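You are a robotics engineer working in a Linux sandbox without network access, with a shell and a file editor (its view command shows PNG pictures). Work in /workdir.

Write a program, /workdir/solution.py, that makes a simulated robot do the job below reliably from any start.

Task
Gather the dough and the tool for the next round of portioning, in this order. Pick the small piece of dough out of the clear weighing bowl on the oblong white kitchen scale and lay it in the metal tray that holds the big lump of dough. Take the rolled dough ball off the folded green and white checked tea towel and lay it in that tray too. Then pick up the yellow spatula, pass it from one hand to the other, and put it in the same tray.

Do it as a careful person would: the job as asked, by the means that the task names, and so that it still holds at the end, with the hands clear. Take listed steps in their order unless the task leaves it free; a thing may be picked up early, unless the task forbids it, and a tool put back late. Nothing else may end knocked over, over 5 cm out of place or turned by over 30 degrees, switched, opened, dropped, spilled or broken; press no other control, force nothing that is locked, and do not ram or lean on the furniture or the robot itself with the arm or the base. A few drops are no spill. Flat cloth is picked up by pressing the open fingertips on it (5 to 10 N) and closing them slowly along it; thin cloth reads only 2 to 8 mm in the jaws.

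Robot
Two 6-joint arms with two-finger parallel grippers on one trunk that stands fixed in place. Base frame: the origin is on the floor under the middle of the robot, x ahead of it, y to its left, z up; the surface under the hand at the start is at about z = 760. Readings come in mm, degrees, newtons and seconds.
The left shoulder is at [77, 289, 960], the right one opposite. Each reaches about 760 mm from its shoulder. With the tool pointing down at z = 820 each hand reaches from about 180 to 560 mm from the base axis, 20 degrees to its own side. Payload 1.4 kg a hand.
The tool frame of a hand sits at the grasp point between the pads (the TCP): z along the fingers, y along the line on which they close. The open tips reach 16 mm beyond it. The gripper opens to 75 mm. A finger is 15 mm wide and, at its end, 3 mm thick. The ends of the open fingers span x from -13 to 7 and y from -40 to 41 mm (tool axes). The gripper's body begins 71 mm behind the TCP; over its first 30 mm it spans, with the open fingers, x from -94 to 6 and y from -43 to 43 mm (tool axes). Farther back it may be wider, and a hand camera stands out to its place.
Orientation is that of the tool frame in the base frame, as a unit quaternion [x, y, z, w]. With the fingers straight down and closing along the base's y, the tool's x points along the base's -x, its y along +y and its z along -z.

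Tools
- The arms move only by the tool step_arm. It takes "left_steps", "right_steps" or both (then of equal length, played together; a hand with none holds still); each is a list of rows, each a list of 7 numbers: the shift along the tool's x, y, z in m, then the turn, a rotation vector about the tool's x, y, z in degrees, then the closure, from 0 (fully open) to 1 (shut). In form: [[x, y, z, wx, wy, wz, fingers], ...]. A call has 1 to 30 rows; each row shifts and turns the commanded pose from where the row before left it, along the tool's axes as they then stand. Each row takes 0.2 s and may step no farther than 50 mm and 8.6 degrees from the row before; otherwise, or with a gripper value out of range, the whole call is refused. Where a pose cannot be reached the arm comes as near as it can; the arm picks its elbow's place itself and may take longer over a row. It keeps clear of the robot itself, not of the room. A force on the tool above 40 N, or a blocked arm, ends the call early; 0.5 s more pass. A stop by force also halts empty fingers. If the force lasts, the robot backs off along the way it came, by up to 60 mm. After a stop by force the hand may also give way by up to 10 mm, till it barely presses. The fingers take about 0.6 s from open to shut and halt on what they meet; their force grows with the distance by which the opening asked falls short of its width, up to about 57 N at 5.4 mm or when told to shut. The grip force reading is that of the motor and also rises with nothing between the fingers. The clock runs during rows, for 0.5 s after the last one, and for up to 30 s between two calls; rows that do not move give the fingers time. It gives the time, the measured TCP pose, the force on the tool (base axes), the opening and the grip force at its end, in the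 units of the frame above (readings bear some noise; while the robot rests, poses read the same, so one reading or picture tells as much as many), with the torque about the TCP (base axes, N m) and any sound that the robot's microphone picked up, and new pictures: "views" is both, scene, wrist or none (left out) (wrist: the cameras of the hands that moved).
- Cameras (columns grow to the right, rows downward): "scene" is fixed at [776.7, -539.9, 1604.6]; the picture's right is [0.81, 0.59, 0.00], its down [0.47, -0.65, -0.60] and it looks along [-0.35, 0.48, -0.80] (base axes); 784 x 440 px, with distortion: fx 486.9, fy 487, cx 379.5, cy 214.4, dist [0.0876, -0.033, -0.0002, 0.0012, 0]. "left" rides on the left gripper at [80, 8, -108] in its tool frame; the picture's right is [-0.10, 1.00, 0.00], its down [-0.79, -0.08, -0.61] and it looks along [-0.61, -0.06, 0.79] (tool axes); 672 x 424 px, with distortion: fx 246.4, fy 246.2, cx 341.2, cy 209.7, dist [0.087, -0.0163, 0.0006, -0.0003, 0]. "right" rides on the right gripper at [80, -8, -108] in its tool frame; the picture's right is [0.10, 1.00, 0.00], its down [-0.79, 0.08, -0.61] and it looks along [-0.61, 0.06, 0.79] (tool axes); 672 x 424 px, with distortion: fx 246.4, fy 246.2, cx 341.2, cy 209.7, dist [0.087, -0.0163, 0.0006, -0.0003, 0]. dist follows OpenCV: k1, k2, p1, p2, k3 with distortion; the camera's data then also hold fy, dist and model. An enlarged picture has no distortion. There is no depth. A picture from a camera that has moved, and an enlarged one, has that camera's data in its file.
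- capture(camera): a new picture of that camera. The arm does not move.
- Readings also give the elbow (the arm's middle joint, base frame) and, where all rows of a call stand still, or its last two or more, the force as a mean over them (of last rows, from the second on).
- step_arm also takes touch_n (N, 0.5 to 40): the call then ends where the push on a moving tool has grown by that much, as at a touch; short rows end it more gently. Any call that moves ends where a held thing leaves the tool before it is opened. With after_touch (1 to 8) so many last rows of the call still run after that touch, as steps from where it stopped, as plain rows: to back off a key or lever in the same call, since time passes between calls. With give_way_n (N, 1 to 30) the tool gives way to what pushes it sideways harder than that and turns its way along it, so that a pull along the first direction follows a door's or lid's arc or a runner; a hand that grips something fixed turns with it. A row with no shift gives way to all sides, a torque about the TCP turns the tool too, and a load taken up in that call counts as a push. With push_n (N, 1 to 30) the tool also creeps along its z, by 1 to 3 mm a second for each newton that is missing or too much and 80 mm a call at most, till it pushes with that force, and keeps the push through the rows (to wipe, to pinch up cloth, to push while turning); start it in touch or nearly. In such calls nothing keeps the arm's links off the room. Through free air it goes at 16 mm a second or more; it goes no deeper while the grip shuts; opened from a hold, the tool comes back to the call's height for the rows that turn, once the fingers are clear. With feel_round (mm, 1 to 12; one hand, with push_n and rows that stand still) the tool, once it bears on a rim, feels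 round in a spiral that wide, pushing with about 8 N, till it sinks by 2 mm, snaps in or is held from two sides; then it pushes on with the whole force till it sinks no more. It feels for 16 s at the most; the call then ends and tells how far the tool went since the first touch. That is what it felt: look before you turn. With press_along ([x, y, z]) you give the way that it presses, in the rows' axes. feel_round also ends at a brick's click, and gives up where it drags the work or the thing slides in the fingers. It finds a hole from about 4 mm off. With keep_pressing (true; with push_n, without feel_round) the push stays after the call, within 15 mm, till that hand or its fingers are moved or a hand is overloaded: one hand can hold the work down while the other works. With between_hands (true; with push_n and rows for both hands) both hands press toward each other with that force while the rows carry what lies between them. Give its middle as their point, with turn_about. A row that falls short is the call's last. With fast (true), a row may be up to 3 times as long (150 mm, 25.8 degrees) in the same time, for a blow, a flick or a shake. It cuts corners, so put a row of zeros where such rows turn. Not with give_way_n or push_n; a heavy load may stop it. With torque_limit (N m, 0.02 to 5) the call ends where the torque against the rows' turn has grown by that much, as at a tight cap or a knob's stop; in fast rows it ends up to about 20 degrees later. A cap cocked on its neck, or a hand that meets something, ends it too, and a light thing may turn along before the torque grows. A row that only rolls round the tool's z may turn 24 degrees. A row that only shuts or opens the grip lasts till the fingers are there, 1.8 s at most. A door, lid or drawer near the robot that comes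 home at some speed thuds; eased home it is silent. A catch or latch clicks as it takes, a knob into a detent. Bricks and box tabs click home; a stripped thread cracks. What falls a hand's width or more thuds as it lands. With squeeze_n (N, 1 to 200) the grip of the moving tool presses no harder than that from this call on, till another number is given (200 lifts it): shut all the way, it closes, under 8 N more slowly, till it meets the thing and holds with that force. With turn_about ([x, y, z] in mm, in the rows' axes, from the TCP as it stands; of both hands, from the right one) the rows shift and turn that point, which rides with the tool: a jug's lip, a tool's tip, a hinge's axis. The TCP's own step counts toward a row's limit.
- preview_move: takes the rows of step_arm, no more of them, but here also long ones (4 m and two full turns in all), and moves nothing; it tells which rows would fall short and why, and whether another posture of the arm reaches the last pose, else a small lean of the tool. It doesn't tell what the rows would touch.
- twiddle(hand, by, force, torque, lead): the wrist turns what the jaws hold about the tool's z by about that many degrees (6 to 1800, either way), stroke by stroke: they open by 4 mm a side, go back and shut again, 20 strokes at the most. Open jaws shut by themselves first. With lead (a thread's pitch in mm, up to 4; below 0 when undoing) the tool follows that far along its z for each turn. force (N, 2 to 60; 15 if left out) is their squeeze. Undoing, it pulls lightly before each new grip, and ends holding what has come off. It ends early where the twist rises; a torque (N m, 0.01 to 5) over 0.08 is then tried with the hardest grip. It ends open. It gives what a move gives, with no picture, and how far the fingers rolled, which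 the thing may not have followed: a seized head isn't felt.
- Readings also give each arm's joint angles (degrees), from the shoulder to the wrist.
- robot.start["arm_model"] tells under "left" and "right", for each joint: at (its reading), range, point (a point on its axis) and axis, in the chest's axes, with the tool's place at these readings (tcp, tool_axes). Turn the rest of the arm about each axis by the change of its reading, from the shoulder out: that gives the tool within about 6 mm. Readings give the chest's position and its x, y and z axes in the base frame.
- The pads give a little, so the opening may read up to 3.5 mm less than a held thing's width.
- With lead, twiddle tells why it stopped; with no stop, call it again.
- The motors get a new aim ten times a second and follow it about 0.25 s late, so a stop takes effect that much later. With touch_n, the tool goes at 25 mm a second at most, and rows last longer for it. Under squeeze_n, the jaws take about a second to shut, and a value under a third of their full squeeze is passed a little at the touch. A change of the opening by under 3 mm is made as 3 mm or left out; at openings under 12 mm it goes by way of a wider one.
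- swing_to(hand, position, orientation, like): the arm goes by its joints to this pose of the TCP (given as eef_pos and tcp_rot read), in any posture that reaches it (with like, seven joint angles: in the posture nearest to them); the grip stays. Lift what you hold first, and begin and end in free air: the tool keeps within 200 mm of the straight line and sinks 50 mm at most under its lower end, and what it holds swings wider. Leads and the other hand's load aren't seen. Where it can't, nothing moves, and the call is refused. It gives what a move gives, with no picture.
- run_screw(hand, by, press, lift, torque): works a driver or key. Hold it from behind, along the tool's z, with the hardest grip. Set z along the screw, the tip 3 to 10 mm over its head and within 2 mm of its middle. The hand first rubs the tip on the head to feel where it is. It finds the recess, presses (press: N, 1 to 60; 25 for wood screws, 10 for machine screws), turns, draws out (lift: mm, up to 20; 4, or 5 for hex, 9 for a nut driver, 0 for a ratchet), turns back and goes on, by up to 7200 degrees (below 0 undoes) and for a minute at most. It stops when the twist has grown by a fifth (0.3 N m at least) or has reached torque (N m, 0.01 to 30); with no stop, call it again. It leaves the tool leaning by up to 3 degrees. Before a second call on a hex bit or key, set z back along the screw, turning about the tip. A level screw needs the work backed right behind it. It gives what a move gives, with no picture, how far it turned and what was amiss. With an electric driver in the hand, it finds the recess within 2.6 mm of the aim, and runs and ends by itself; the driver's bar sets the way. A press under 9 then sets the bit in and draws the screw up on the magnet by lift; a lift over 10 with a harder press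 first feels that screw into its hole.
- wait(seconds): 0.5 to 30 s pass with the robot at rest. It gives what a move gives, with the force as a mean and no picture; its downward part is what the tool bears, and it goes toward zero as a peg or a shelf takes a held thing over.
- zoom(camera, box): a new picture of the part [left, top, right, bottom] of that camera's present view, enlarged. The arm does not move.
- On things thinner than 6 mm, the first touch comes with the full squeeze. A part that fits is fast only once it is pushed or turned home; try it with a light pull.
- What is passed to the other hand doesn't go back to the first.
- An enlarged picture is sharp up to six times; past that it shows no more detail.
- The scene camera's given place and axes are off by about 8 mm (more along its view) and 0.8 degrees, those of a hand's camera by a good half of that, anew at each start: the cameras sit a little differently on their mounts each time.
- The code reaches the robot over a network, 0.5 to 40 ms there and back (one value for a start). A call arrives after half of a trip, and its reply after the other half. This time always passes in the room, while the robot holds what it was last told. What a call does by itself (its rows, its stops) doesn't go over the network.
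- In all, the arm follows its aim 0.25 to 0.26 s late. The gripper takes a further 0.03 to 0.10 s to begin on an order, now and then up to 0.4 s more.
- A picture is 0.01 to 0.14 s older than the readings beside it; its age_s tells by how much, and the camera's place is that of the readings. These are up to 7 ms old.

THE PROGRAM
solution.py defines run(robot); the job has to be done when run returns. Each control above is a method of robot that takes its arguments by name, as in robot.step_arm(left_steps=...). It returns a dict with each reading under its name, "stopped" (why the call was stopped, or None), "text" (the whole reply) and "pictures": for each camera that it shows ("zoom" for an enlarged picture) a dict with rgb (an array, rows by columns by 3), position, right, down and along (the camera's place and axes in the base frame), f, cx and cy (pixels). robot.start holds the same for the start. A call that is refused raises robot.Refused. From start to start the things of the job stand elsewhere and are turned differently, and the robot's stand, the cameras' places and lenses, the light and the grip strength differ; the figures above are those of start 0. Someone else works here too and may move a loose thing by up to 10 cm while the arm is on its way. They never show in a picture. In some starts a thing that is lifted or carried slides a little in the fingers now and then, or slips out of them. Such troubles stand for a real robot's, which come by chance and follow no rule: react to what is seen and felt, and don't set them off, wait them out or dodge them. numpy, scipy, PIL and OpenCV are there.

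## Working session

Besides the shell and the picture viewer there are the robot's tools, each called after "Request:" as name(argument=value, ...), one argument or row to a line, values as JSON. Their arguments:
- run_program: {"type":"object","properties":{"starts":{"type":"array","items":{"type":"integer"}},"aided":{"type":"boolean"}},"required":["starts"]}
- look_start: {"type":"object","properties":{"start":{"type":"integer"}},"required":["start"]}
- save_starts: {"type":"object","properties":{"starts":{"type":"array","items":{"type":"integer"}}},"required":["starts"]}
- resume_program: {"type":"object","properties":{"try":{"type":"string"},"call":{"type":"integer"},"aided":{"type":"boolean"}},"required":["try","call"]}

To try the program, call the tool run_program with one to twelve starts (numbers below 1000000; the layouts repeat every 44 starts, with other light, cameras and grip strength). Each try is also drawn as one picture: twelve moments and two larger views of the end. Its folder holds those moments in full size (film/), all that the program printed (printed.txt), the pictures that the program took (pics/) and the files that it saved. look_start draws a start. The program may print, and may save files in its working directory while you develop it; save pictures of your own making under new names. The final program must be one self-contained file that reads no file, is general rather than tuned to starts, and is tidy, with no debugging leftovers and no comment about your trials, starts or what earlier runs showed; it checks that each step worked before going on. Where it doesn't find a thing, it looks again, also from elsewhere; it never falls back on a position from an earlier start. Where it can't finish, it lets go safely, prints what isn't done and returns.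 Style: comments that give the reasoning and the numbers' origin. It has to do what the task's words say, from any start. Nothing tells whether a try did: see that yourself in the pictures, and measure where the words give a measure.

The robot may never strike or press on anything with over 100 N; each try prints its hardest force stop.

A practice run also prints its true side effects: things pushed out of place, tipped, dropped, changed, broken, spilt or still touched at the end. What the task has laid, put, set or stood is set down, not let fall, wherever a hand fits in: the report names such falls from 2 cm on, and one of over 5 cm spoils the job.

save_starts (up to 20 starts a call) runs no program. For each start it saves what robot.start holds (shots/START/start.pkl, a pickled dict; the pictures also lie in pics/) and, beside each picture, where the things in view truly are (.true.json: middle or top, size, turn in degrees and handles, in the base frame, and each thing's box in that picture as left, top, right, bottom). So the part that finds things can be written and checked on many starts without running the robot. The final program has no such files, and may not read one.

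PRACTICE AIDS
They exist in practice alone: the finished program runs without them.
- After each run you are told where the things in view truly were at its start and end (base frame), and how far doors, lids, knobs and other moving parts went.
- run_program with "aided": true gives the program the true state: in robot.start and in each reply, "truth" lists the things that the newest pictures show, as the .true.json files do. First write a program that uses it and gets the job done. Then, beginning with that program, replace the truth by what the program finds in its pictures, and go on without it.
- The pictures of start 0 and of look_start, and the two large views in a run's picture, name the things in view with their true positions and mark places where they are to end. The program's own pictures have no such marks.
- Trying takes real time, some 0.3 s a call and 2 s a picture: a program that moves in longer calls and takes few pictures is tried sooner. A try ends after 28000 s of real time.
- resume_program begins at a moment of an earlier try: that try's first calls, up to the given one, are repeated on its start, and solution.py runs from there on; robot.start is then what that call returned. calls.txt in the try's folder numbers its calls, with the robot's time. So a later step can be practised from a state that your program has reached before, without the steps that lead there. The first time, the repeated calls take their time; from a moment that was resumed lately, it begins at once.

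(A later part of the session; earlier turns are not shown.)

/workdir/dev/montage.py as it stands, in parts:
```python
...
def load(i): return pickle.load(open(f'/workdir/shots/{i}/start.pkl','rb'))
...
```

```bash
cd /workdir; cat dev/truecam.py dev/ba.py dev/fitmodel.py dev/fitmodel2.py dev/search.py dev/mont.py dev/montage.py dev/col.py
```

```text
import pickle,json,numpy as np,cv2
from scipy.spatial.transform import Rotation as Rot
from scipy.optimize import least_squares
from camerr import proj
def things(i):
    T={}
    for c in ('scene','left','right'):
        for t in json.load(open(f'/workdir/shots/{i}/pics/000_{c}.true.json'))['things']:
            n=t['name']
            if n=='dough ball' and t['centre'][2]<780: continue
            if n=='dough piece' and t['centre'][2]<790: continue
            if n=='work tray' and 'top' in t: n='floor'
            T.setdefault(n,t)
    return T
def world(i):
    "R,t taking start-0 coordinates to start i"
    T=things(i); a=T['work tray']['yaw']+86
    R=Rot.from_euler('z',a,degrees=True).as_matrix()
    return R,np.array(T['dough piece']['centre'])-R@[643,-336,812],a
def truecam(i,c='scene'):
    s=pickle.load(open(f'/workdir/shots/{i}/start.pkl','rb')); p=s['pictures'][c]
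    T=[t for t in json.load(open(f'/workdir/shots/{i}/pics/000_{c}.true.json'))['things'] if 'box' in t and (t['name'].startswith('dough') or 'button' in t['name'])]
    T=[t for t in T if t['box'][0]>0 and t['box'][1]>0 and t['box'][2]<p['rgb'].shape[1]-1 and t['box'][3]<p['rgb'].shape[0]-1]
    P=np.array([t['centre'] for t in T]); U=np.array([[(t['box'][0]+t['box'][2])/2,(t['box'][1]+t['box'][3])/2] for t in T])
    R0=np.array([p['right'],p['down'],p['along']]).T
    f=lambda v: np.r_[(proj(p,P,Rot.from_rotvec(v[:3],degrees=True).as_matrix()@R0,p['position']+v[3:])-U).ravel(),v[3:]/15]
    v=least_squares(f,np.zeros(6),loss='soft_l1').x
    q=dict(p); R=Rot.from_rotvec(v[:3],degrees=True).as_matrix()@R0
    q.update(position=p['position']+v[3:],right=R[:,0],down=R[:,1],along=R[:,2]); return q
import pickle,sys,numpy as np,cv2
sys.path.insert(0,'/workdir/dev')
from kin import *
from scipy.optimize import least_squares
from scipy.sparse import lil_matrix
from scipy import ndimage as ndi
np.set_printoptions(precision=1,suppress=True,linewidth=170)
def rays(p,uv):
    K=np.array([[p['f'],0,p['cx']],[0,p.get('fy',p['f']),p['cy']],[0,0,1]])
    x=cv2.undistortPointsIter(np.asarray(uv,float).reshape(-1,1,2),K,np.array(p.get('dist',np.zeros(5)),float),None,None,(3,30,1e-6)).reshape(-1,2)
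    d=np.c_[x,np.ones(len(x))]; return d/np.linalg.norm(d,axis=1,keepdims=True)
def Rc(p):
    u,s,v=np.linalg.svd(np.array([p['right'],p['down'],p['along']]).T); return u@v
def blobs(p):
    f=cv2.GaussianBlur(p['rgb'].astype(np.float32),(0,0),0.7)+4
    y=((f[...,0]+f[...,1])/2-f[...,2])/f.max(2)
    m=(y>0.3)&(f[...,0]>f[...,1])&(f[...,1]>0.72*f[...,0])
    lab,n=ndi.label(ndi.binary_opening(m,iterations=2)); out=[]
    for i,sl in enumerate(ndi.find_objects(lab)):
        v,u=np.nonzero(lab==i+1)
        if len(u)<40 or u.min()==0 or v.min()==0 or u.max()==m.shape[1]-1: continue
        d=rays(p,np.c_[u,v]); w=d[:,2]**3; c=(d*w[:,None]).sum(0); c/=np.linalg.norm(c)
        a=np.arccos(np.clip(d@c,-1,1)); r=np.sqrt(2*(a*a*w).sum()/w.sum())
        if a.max()<1.17*r+0.7/p['f']: out.append((c,r))
    return out
def solve(pics,P0,verbose=True):
    n=len(pics)
    G=np.array([cv2.cvtColor(p['rgb'],cv2.COLOR_RGB2GRAY) for p in pics])
    mask=ndi.binary_erosion(np.percentile(G,80,axis=0)>95,iterations=4,border_value=1).astype(np.uint8)
    sift=cv2.SIFT_create(contrastThreshold=0.015)
    F=[sift.detectAndCompute(g,mask) for g in G]
    D=[rays(p,[k.pt for k in f[0]]) for p,f in zip(pics,F)]
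    R0=[Rc(p) for p in pics]; C0=np.array([p['position'] for p in pics])
    par={}
    def find(a):
        while par.setdefault(a,a)!=a: a=par[a]
        return a
    bf=cv2.BFMatcher()
    for i in range(n):
        for j in range(i):
            M=[(a.queryIdx,a.trainIdx) for a,b in bf.knnMatch(F[i][1],F[j][1],k=2) if a.distance<0.65*b.distance]
            if len(M)<15: continue
            M=np.array(M); a=D[i][M[:,0]];b=D[j][M[:,1]]
            E,inl=cv2.findEssentialMat(a[:,:2]/a[:,2:],b[:,:2]/b[:,2:],np.eye(3),cv2.RANSAC,0.999,0.004)
            if inl is None: continue
            for u,v in M[inl.ravel()>0]: par[find((i,u))]=find((j,v))
    tr={}
    for k in list(par): tr.setdefault(find(k),[]).append(k)
    # anchors
    A=[]
    v=np.zeros(3)
    B=[blobs(p) for p in pics]
    def assoc(v,tol):
        A=[]
        for i,p in enumerate(pics):
            R=R0[i]@Rot.from_rotvec(v,degrees=True).as_matrix()
            d=(P0-C0[i])@R; ds=np.linalg.norm(d,axis=1); d/=ds[:,None]
            for c,r in B[i]:
                k=np.argmax(d@c); e=np.degrees(np.arccos(min(1,d[k]@c)))
                if e<tol and abs(r*ds[k]-13.3)<2.5: A.append((i,k,c,e))
        return A
    best=max(((sum(1.5-a[3] for a in assoc(np.array([x,y,z]),1.5)),x,y,z) for x in range(-6,7,2) for y in range(-6,7,2) for z in range(-6,7,2)))
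    v=np.array(best[1:],float); A=assoc(v,2.0)
    X=[];obs=[]
    for t in tr.values():
        ids=[a for a,b in t]
        if len(set(ids))!=len(ids) or len(t)<3: continue
        d=np.array([R0[a]@Rot.from_rotvec(v,degrees=True).apply(D[a][b]) for a,b in t]); c=C0[ids]
        Q=np.eye(3)-d[:,:,None]*d[:,None,:]
        if np.linalg.eigvalsh(Q.sum(0))[0]<0.002: continue
        x=np.linalg.solve(Q.sum(0),np.einsum('nij,nj->i',Q,c))
        e=(x-c)/np.linalg.norm(x-c,axis=1,keepdims=True)
        if (e*d).sum(1).min()<np.cos(0.05): continue
        for a,b in t: obs.append((a,len(X),D[a][b]))
        X.append(x)
    m=len(X)
    for i,k,c,e in A: obs.append((i,m+k,c))
    X=np.vstack([X,P0]); ci=np.array([o[0] for o in obs]);pi=np.array([o[1] for o in obs]);U=np.array([o[2] for o in obs])
    R=np.array([r@Rot.from_rotvec(v,degrees=True).as_matrix() for r in R0]);C=C0.copy()
    for it in range(40):
        d=np.einsum('nji,nj->ni',R[ci],X[pi]-C[ci]); L=np.linalg.norm(d,axis=1); e=d/L[:,None]
        r=(e-U)*246/0.4; w=1/(1+(r*r).sum(1)/(4 if it>8 else 100))
        Jd=(np.eye(3)-e[:,:,None]*e[:,None,:])/L[:,None,None]*246/0.4
        JX=Jd@R[ci].transpose(0,2,1)
        S=np.cross(d[:,None,:],-np.eye(3)[None])  # [d]x
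        Jc=np.concatenate([Jd@S,-JX],2)
        Hc=np.zeros((n,6,6));np.add.at(Hc,ci,w[:,None,None]*Jc.transpose(0,2,1)@Jc)
        Hp=np.zeros((len(X),3,3));np.add.at(Hp,pi,w[:,None,None]*JX.transpose(0,2,1)@JX)
        W=np.zeros((len(X),n,6,3));np.add.at(W,(pi,ci),w[:,None,None]*Jc.transpose(0,2,1)@JX);W=W.reshape(len(X),6*n,3)
        gc=np.zeros((n,6));np.add.at(gc,ci,w[:,None]*np.einsum('nij,ni->nj',Jc,r))
        gp=np.zeros((len(X),3));np.add.at(gp,pi,w[:,None]*np.einsum('nij,ni->nj',JX,r))
        Hp+=np.eye(3)*1e-5;Hp[m:]+=np.eye(3)/0.25;gp[m:]+=(X[m:]-P0)/0.25
        Hc+=np.diag([1,1,1,1e-3,1e-3,1e-3])
        Hi=np.linalg.inv(Hp);WH=W@Hi
        from scipy.linalg import block_diag
        dc=-np.linalg.solve(block_diag(*Hc)-np.einsum('pij,pkj->ik',WH,W,optimize=True),gc.ravel()-np.einsum('pij,pj->i',WH,gp))
        dx=-np.einsum('pij,pj->pi',Hi,gp+np.einsum('pij,i->pj',W,dc));dc=dc.reshape(n,6)
        X+=dx;C+=dc[:,3:];R=R@Rot.from_rotvec(dc[:,:3]).as_matrix()
    if verbose: print('points',m,'anchors',len(A),'med px',np.median(np.linalg.norm(r,axis=1))*0.4,'anchor px',np.median(np.linalg.norm(r[pi>=m],axis=1))*0.4,np.bincount(ci))
    return R,C
if __name__=='__main__':
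    L=[l[:3] for l in pickle.load(open(sys.argv[1],"rb"))]
    pics=[c['pictures'][h] for h,r,c in L]
    P0=[]
    for h,r,c in L:
        for t in c['truth']:
            if t['name']=='dough ball' and all(np.linalg.norm(np.array(t['centre'])-q)>5 for q in P0): P0.append(np.array(t['centre'],float))
    R,C=solve(pics,np.array(P0))
    pickle.dump((R,C),open(sys.argv[1]+'.ba','wb'))
    for (h,r,c),p,Rt,Ct in zip(L,pics,R,C):
        E=Rt@Rc(p).T; tcp=np.array(r[h+'_eef_pos'])
        print(tcp,'rot',Rot.from_matrix(E).as_rotvec(degrees=True),'cam',Ct-p['position'],'tcp',Ct+E@(tcp-p['position'])-tcp,'q',np.delete(r[h+'_joint angles'],2))
import pickle,sys,numpy as np,re
sys.path.insert(0,'/workdir/dev')
from kin import *
from ba import Rc
np.set_printoptions(precision=1,suppress=True,linewidth=190)
def chain(h,q):
    s=SIDE[h]; P=[];A=[]
    p=np.array([60,300*s,960.]);P.append(p);A.append([0,0,1.])
    R=rz(-s*q[0]); p=p+R@[20,0,0];P.append(p);A.append(R[:,1])
    R=R@ry(q[1]); p=p+R@[0,0,264];P.append(p);A.append(R[:,1])
    R=R@ry(q[3]-90); p=p+R@[245,0,60];P.append(p);A.append(R[:,1])
    R=R@ry(q[4]-90); p=p+R@[0,0,-74];P.append(p);A.append(R[:,0])
    R=R@rx(s*(q[5]-90))@rz(s*q[6]);P.append(p);A.append(R[:,2])
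    return np.array(P),np.array(A),p+R@[-44,0,-166.3],R@DOWN
def jac(h,q):
    P,A,t,R=chain(h,q)
    com=[(P[1]+P[2])/2,(P[2]+P[3])/2,(P[3]+P[4])/2+30*A[4],P[4]+20*R[:,2],P[4]+85*R[:,2]]; m=[1.3,0.9,0.46,0.35,0.7]
    tau=[0]+[sum(np.cross(c-P[j],[0,0,-9.81e-3*mm])@A[j] for c,mm in list(zip(com,m))[j-1:]) for j in range(1,6)]
    Jq=np.vstack([A.T,np.cross(A,t-P).T*np.pi/180])
    Z=np.zeros((3,3))
    return np.hstack([Jq,(Jq*tau)[:,1:5],np.block([[R,Z],[Z,R]])]),tau
if __name__=='__main__':
  sig=np.r_[[1]*6,[.5]*4,[4]*3,[6]*3]
  for st in (19,31,24):
    for h in SIDE:
        f=f'runs/006_start{st}/log_{h}.pkl'; L=pickle.load(open(f,'rb')); R,C=pickle.load(open(f+'.ba','rb'))
        cnt=np.array(re.search(r'\[(.*)\]',open(f'dev/ba_{st}_{h}.txt').readline()).group(1).split(),int)
        Js=[];Y=[]
        for (hh,r,c,qc),Rt,Ct,n in zip(L,R,C,cnt):
            if n<30: continue
            p=c['pictures'][h];E=Rt@Rc(p).T; tcp=np.array(r[h+'_eef_pos'])
            Y.append(np.r_[Rot.from_matrix(E).as_rotvec(degrees=True),Ct+E@(tcp-p['position'])-tcp]); Js.append(jac(h,r[h+'_joint angles'])[0])
        w=np.tile([5,5,5,1,1,1],len(Y)); J=np.vstack(Js);Y=np.concatenate(Y)
        th=np.linalg.solve((J.T*w*w)@J+np.diag(1/sig**2),(J.T*w*w)@Y)
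        res=(Y-J@th).reshape(-1,6)
        print(st,h,len(res),'off',th[:6],'k',(th[6:10]*100).round(),'rot',th[10:13],'t',th[13:],'rms',(res.std(0)*[10,10,10,1,1,1]))
  print(jac('left',[0,70,0,30,20,90,0])[1],jac('left',[0,20,0,90,70,90,0])[1])
from fitmodel import *
from scipy.optimize import least_squares
def pred(h,q,th):
    s=SIDE[h]; tau=np.array(jac(h,q)[1])
    d=th[:6]+np.r_[0,th[6:10],0]*tau
    qq=np.array(q,float); qq[[0,1,3,4,5,6]]+=d*[-s,1,1,1,s,s]
    p,R=fk(h,qq)
    B=Rot.from_rotvec(np.r_[th[16:18],0],degrees=True).as_matrix(); b=np.array([60,300*s,900.])
    p=B@(p-b)+b+th[18:21];R=B@R
    return p+R@th[13:16],R@Rot.from_rotvec(th[10:13],degrees=True).as_matrix()
for name,sig in (('joints',np.r_[[4]*6,[.5]*4,[.4]*3,[4]*3,[.001]*5]),('+base',np.r_[[4]*6,[.5]*4,[.4]*3,[4]*3,1,1,5,5,5])):
  print(name)
  for st in (19,31,24):
    for h in SIDE:
        f=f'/workdir/runs/006_start{st}/log_{h}.pkl'; L=pickle.load(open(f,'rb')); R,C=pickle.load(open(f+'.ba','rb'))
        cnt=np.array(re.search(r'\[(.*)\]',open(f'/workdir/dev/ba_{st}_{h}.txt').readline()).group(1).split(),int)
        D=[]
        for (hh,r,c,qc),Rt,Ct,n in zip(L,R,C,cnt):
            if n<30: continue
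            p=c['pictures'][h];E=Rt@Rc(p).T; tcp=np.array(r[h+'_eef_pos']); Rr=fk(h,r[h+'_joint angles'])[1]
            D.append((r[h+'_joint angles'],Ct+E@(tcp-p['position']),E@Rr))
        def res(th):
            o=[]
            for q,p,Rm in D:
                a,b=pred(h,q,th); o+=[Rot.from_matrix(Rm@b.T).as_rotvec(degrees=True)*5,p-a]
            return np.r_[np.concatenate(o),th/sig]
        s=least_squares(res,np.zeros(21),x_scale=sig); th=s.x; r=s.fun[:-21].reshape(-1,6)
        print(st,h,'off',th[:6],'k',(th[6:10]*100).round(),'rot',th[10:13],'t',th[13:16],'B',th[16:],'rms',(r.std(0)*[2,2,2,1,1,1]))
import sys; sys.path.insert(0,'/workdir/dev')
from truecam import *
from kin import *
from scipy.spatial import cKDTree
np.set_printoptions(precision=0,suppress=True,linewidth=160)
def hand(w):
    P=[]
    for z in np.r_[16,np.arange(10,-69,-6)]:
        x0=np.interp(-z,[-16,37,52,68],[-4,-50,-92,-92]); t=np.interp(-z,[-16,10,55],[3,9,26])
        for x in np.linspace(x0,6,max(2,int((6-x0)/7))):
            for y in (w/2,w/2+t/2,w/2+t): P+=[(x,y,z),(x,-y,z)]
    nf=len(P)
    for x in np.linspace(-94,6,15):
        for y in np.linspace(-43,43,13):
            for z in (-68,-78,-88): P.append((x,y,z))
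    for z in np.arange(-90,-181,-10):
        for a in np.arange(0,6.28,0.3): P.append((-44+29*np.cos(a),29*np.sin(a),z))
    for x in np.arange(-15,75,6):
        for y in(-10,0,10):
            for z in(-115,-125): P.append((x,y,z))
    for x,z in((80,-104),(72,-112),(70,-120),(84,-135),(100,-121),(92,-110)):
        for y in(-19,-8,0,8,19): P.append((x,y,z))
    return np.array(P,float)
th=np.linspace(0,2*np.pi,240); n=2.8
r=(abs(np.cos(th)/124)**n+abs(np.sin(th)/90.5)**n)**(-1/n)
B=np.vstack([np.c_[rho*r*np.cos(th),rho*r*np.sin(th),0*th+802+63*((rho-.55)/.45)**2.5] for rho in np.r_[np.linspace(0.66,0.8,6),np.linspace(0.81,1,24)]])
a,b=np.meshgrid(np.arange(-77,78,4),np.arange(-62,125,4)); B=np.vstack([B,np.c_[a.ravel(),b.ravel(),0*a.ravel()+791]])
B=B@rz(36).T+[622,-379,0]
tree=cKDTree(B)
def search(i,W=46,G=np.array([-2,0,6.])):
    Rw,tw,_=world(i); pc=Rw@[643,-336,812]+tw
    h=min(SIDE,key=lambda h:np.hypot(pc[0]-60,pc[1]-300*SIDE[h]))
    az=np.degrees(np.arctan2(pc[1]-300*SIDE[h],pc[0]-60)); H=hand(W)
    res=[]
    for tilt in range(0,76,3):
        for lean in range(-60,61,5):
            for roll in range(-140,141,10):
                R=rz(az)@ry(-tilt)@rx(lean)@rz(roll)@DOWN
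                p=pc-R@G
                low=(H[:40]@R.T+p)[:,2].min()
                lift=max(0,803-low); p=p+[0,0,lift]
                q=ik(h,p,R)
                if not ok(q,3) or q[3]<28: continue
                e=np.degrees(np.arcsin(abs(R[2,1])))
                if e>45: continue
                X=(H@R.T+p-tw)@Rw
                c=min(tree.query(X,distance_upper_bound=40)[0].min(),40)
                if X[:,2].min()<802: c=min(c,X[:,2].min()-791)
                res.append((c,e,lift,tilt,lean,roll,*np.delete(q,2)))
    res=np.array(res)
    print('start',i,pc,h,'az',round(az))
    for em in (5,12,20,30,45):
        k=res[res[:,1]<em]
        if len(k): print('  e<',em,k[np.argmax(np.minimum(k[:,0],25)-0.01*k[:,1]-0.01*k[:,3])])
if __name__=='__main__':
    for i in map(int,sys.argv[1:]): search(i)
import sys,cv2,numpy as np
# mont.py out cols width files...
out,cols,w=sys.argv[1],int(sys.argv[2]),int(sys.argv[3])
ims=[]
for f in sys.argv[4:]:
    im=cv2.imread(f); h=int(w*0.63)
    s=min(w/im.shape[1],h/im.shape[0])
    im=cv2.resize(im,None,fx=s,fy=s,interpolation=cv2.INTER_AREA if s<1 else cv2.INTER_CUBIC)
    c=np.zeros((h,w,3),np.uint8); c[:im.shape[0],:im.shape[1]]=im[:h,:w]
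    p=f.split('/'); cv2.putText(c,(p[-3][:14]+'/' if len(p)>2 else '')+p[-1][:-4],(3,14),0,0.45,(0,0,255),1)
    ims.append(c)
while len(ims)%cols: ims.append(ims[0]*0)
cv2.imwrite(out,np.vstack([np.hstack(ims[i:i+cols]) for i in range(0,len(ims),cols)]))
import pickle,sys,numpy as np,cv2
def load(i): return pickle.load(open(f'/workdir/shots/{i}/start.pkl','rb'))
if __name__=='__main__':
    cam=sys.argv[1]; ids=list(map(int,sys.argv[3:]))
    ims=[]
    for i in ids:
        im=load(i)['pictures'][cam]['rgb'][:,:,::-1].copy()
        cv2.putText(im,str(i),(5,25),0,0.8,(0,0,255),2)
        ims.append(im)
    while len(ims)%2: ims.append(ims[0]*0)
    cv2.imwrite(sys.argv[2],np.vstack([np.hstack(ims[i:i+2]) for i in range(0,len(ims),2)]))
import sys; sys.path.insert(0,'/workdir/dev')
from truecam import *
np.set_printoptions(precision=2,suppress=True,linewidth=190)
def balance(rgb):
    f=rgb.astype(np.float32); mx=f.max(2); mn=f.min(2)
    g=f[(mx>110)&(mx<245)&(mx-mn<0.22*mx)]
    w=np.median(g/g.mean(1,keepdims=True),0)
    return f/w,w
S={}
W=[]
for i in range(40):
    s=pickle.load(open(f'shots/{i}/start.pkl','rb'))
    for c in ('scene','left','right'):
        p=s['pictures'][c]; f,w=balance(p['rgb']); W.append(w)
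        f=cv2.GaussianBlur(f,(0,0),0.7)
        hsv=cv2.cvtColor(f/255,cv2.COLOR_RGB2HSV)
        for t in json.load(open(f'shots/{i}/pics/000_{c}.true.json'))['things']:
            if 'box' not in t: continue
            b=t['box']; n=t['name']; x=hsv[max(0,b[1]):b[3],max(0,b[0]):b[2]].reshape(-1,3)
            if n.startswith('dough'):
                n=('bowlpiece' if t['centre'][2]>790 else 'dough')+c[0].replace('l','h').replace('r','h')
                x=x[(x[:,1]>0.25)&(x[:,0]<80)&(x[:,2]>0.15)]
            elif n=='spatula': x=x[(x[:,1]>0.6)&(x[:,0]<80)&(x[:,2]>0.15)]
            elif 'towel' in n: x=x[(x[:,1]>0.35)&(x[:,0]>80)&(x[:,0]<180)]
            else: continue
            if len(x)>15: S.setdefault(n,[]).append(np.r_[np.percentile(x[:,0],[10,50,90]),np.percentile(x[:,1],[50,90]),np.median(x[:,2])])
print(np.percentile(W,[0,50,100],axis=0))
for n,v in S.items(): print(n,len(v)); print(np.percentile(v,[0,3,50,97,100],axis=0))
p=truecam(3); f,w=balance(p['rgb']); hsv=cv2.cvtColor(cv2.GaussianBlur(f,(0,0),1)/255,cv2.COLOR_RGB2HSV)
for n,(u,v) in dict(pin=(615,205),sugar=(490,370),teal=(715,215),floor=(100,250),cream=(680,300)).items(): print(n,hsv[v,u])
p=truecam(16); f,w=balance(p['rgb']); hsv=cv2.cvtColor(cv2.GaussianBlur(f,(0,0),1)/255,cv2.COLOR_RGB2HSV)
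for n,(u,v) in dict(pin=(545,108),sugar=(567,292),teal=(650,45),oil=(730,290),oil2=(690,425),cream=(700,260)).items(): print(n,hsv[v,u])
```

View /workdir/start0/pics/000_scene.png

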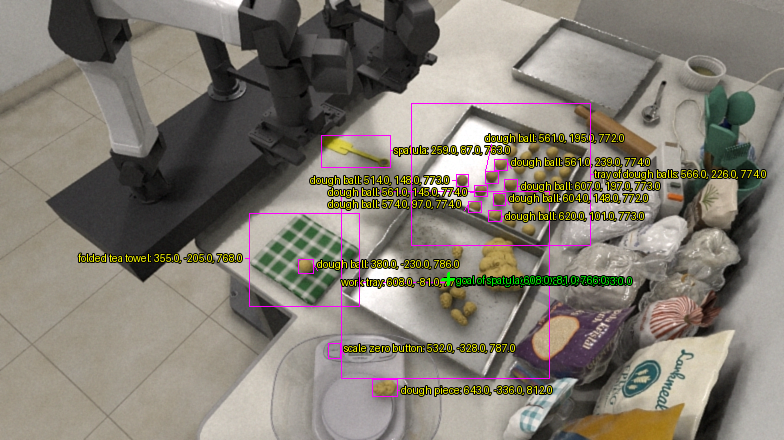

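```bash
cd /workdir; python dev/montage.py scene dev/m1.png 1 3 5 7 16 25; python dev/montage.py right dev/m2.png 0 5 16 7; python - <<'E'
import pickle
s=pickle.load(open('/workdir/shots/0/start.pkl','rb'))
print(s.keys()); print(s['text'][:1500])
E
cat shots/0/pics/000_scene.true.json | head -c 3000
```

```text
dict_keys(['stopped', 'text', 'time', 'left_eef_pos', 'left_tcp_rot', 'left_force', 'left_ft_torque', 'left_gripper_width', 'left_grasp_force', 'left_joint angles', 'left_elbow', 'right_eef_pos', 'right_tcp_rot', 'right_force', 'right_ft_torque', 'right_gripper_width', 'right_grasp_force', 'right_joint angles', 'right_elbow', 'chest position', 'chest axes', 'pictures', 'arm_model'])
time: 0.0
left_eef_pos: [316.8, 105.7, 979.5]
left_tcp_rot: [0.003, 1.0, 0.003, 0.003]
left_force: [0.5, 0.5, -1.0]
left_ft_torque: [0.01, -0.04, 0.01]
left_gripper_width: 74.9
left_grasp_force: 0.1
left_joint angles: [33.1, 18.9, 0.0, 82.5, 78.4, 90.4, 32.8]
left_elbow: [149.0, 242.0, 1210.1]
right_eef_pos: [297.2, -149.1, 1000.2]
right_tcp_rot: [-0.002, 1.0, 0.003, -0.002]
right_force: [-0.2, 0.6, 0.0]
right_ft_torque: [0.0, -0.02, -0.01]
right_gripper_width: 74.9
right_grasp_force: 0.1
right_joint angles: [28.1, 10.5, 0.0, 88.6, 81.0, 89.7, 27.8]
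right_elbow: [120.1, -268.2, 1220.1]
chest position: [-0.2, -0.3, 960.0]
chest axes: [[1.0, 0.0, 0.0], [0.0, 1.0, 0.0], [0.0, 0.0, 1.0]]
{"time_s": 0.0, "things": [{"name": "dough piece", "centre": [643.0, -336.0, 812.0], "corners": [[659.0, -336.0, 813.0], [649.0, -320.0, 809.0], [629.0, -343.0, 809.0], [633.0, -351.0, 814.0]], "top_z": 823.0, "box": [372, 379, 397, 396]}, {"name": "work tray", "top": [608.0, -81.0, 763.0], "size": [263.0, 262.0], "yaw": -86.0}, {"name": "dough ball", "centre": [380.0, -230.0, 786.0], "corners": [[394.0, -229.0, 788.0], [384.0, -217.0, 787.0], [366.0, -231.0, 789.0], [381.0, -242.0, 783.0]], "top_z": 800.0, "box": [298, 259, 313, 273]}, {"name": "spatula", "centre": [259.0, 87.0, 763.0], "size": [184.0, 41.0, 8.0], "yaw": -172.0, "tilt": 0, "foot_top_z": [759.0, 767.0], "box": [321, 135, 390, 167]}, {"name": "work tray", "centre": [608.0, -81.0, 774.0], "size": [292.0, 291.0, 28.0], "yaw": -86.0, "tilt": 0, "foot_top_z": [760.0, 788.0], "box": [341, 191, 549, 378]}, {"name": "folded tea towel", "centre": [355.0, -205.0, 768.0], "size": [158.0, 164.0, 17.0], "yaw": -90.0, "tilt": 0, "foot_top_z": [759.0, 777.0], "box": [249, 213, 359, 306]}, {"name": "dough ball", "centre": [514.0, 148.0, 773.0], "corners": [[524.0, 155.0, 774.0], [511.0, 160.0, 775.0], [503.0, 141.0, 774.0], [517.0, 135.0, 775.0]], "top_z": 786.0, "box": [456, 174, 468, 186]}, {"name": "dough ball", "centre": [561.0, 145.0, 774.0], "corners": [[574.0, 146.0, 775.0], [561.0, 157.0, 774.0], [549.0, 145.0, 774.0], [562.0, 133.0, 773.0]], "top_z": 786.0, "box": [474, 185, 487, 196]}, {"name": "dough ball", "centre": [574.0, 97.0, 774.0], "corners": [[586.0, 100.0, 774.0], [569.0, 109.0, 774.0], [561.0, 92.0, 775.0], [577.0, 84.0, 775.0]], "top_z": 787.0, "box": [468, 201, 481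, 212]}, {"name": "dough ball", "centre": [561.0, 195.0, 772.0], "corners": [[574.0, 191.0, 774.0], [569.0, 206.0, 773.0], [548.0, 199.0, 775.0], [562.0, 182.0, 773.0]], "top_z": 786.0, "box": [485, 171, 498, 183]}, {"name": "dough ball", "centre": [561.0, 239.0, 774.0], "corners": [[574.0, 242.0, 775.0], [563.0, 253.0, 774.0], [547.0, 237.0, 775.0], [558.0, 227.0, 775.0]], "top_z": 786.0, "box": [494, 159, 507, 170]}, {"name": "tray of dough balls", "centre": [566.0, 226.0, 774.0], "size": [299.0, 295.0, 28.0], "yaw": -87.0, "tilt": 0, "foot_top_z": [760.0, 788.0], "box": [411, 103, 590, 245]}, {"name": "dough ball", "centre": [604.0, 148.0, 772.0], "corners": [[617.0, 144.0, 774.0], [612.0, 157.0, 773.0], [593.0, 152.0, 775.0], [605.0, 136.0, 773.0]], "top_z": 786.0, "box": [493, 193, 505, 205]}, {"name": "scale zero button", "centre": [532.0, -328.0, 787.0], "handles": [[532.0, -329.0, 789.0]], "moves": "slides", "axis": [0.0, 0.0, -1.0], "now": -0.0, "shut_open": [0.0, 2.0], "box": [328, 343, 340, 358]}, {"name": "dough ball", "centre": [620.0, 101.0, 773.0], "corners": [[631.0, 95.0, 774.0], [624.0, 112.0, 774.0], [607.0, 105.0, 774.0], [615.0, 87.0, 775.0]], "top_z": 787.0, "box": [488, 210, 501, 221]}, {"name": "dough ball", "centre": [607.0, 197.0, 773.0], "corners": [[619.0, 203.0, 775.0], [598.0, 205.0,
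```

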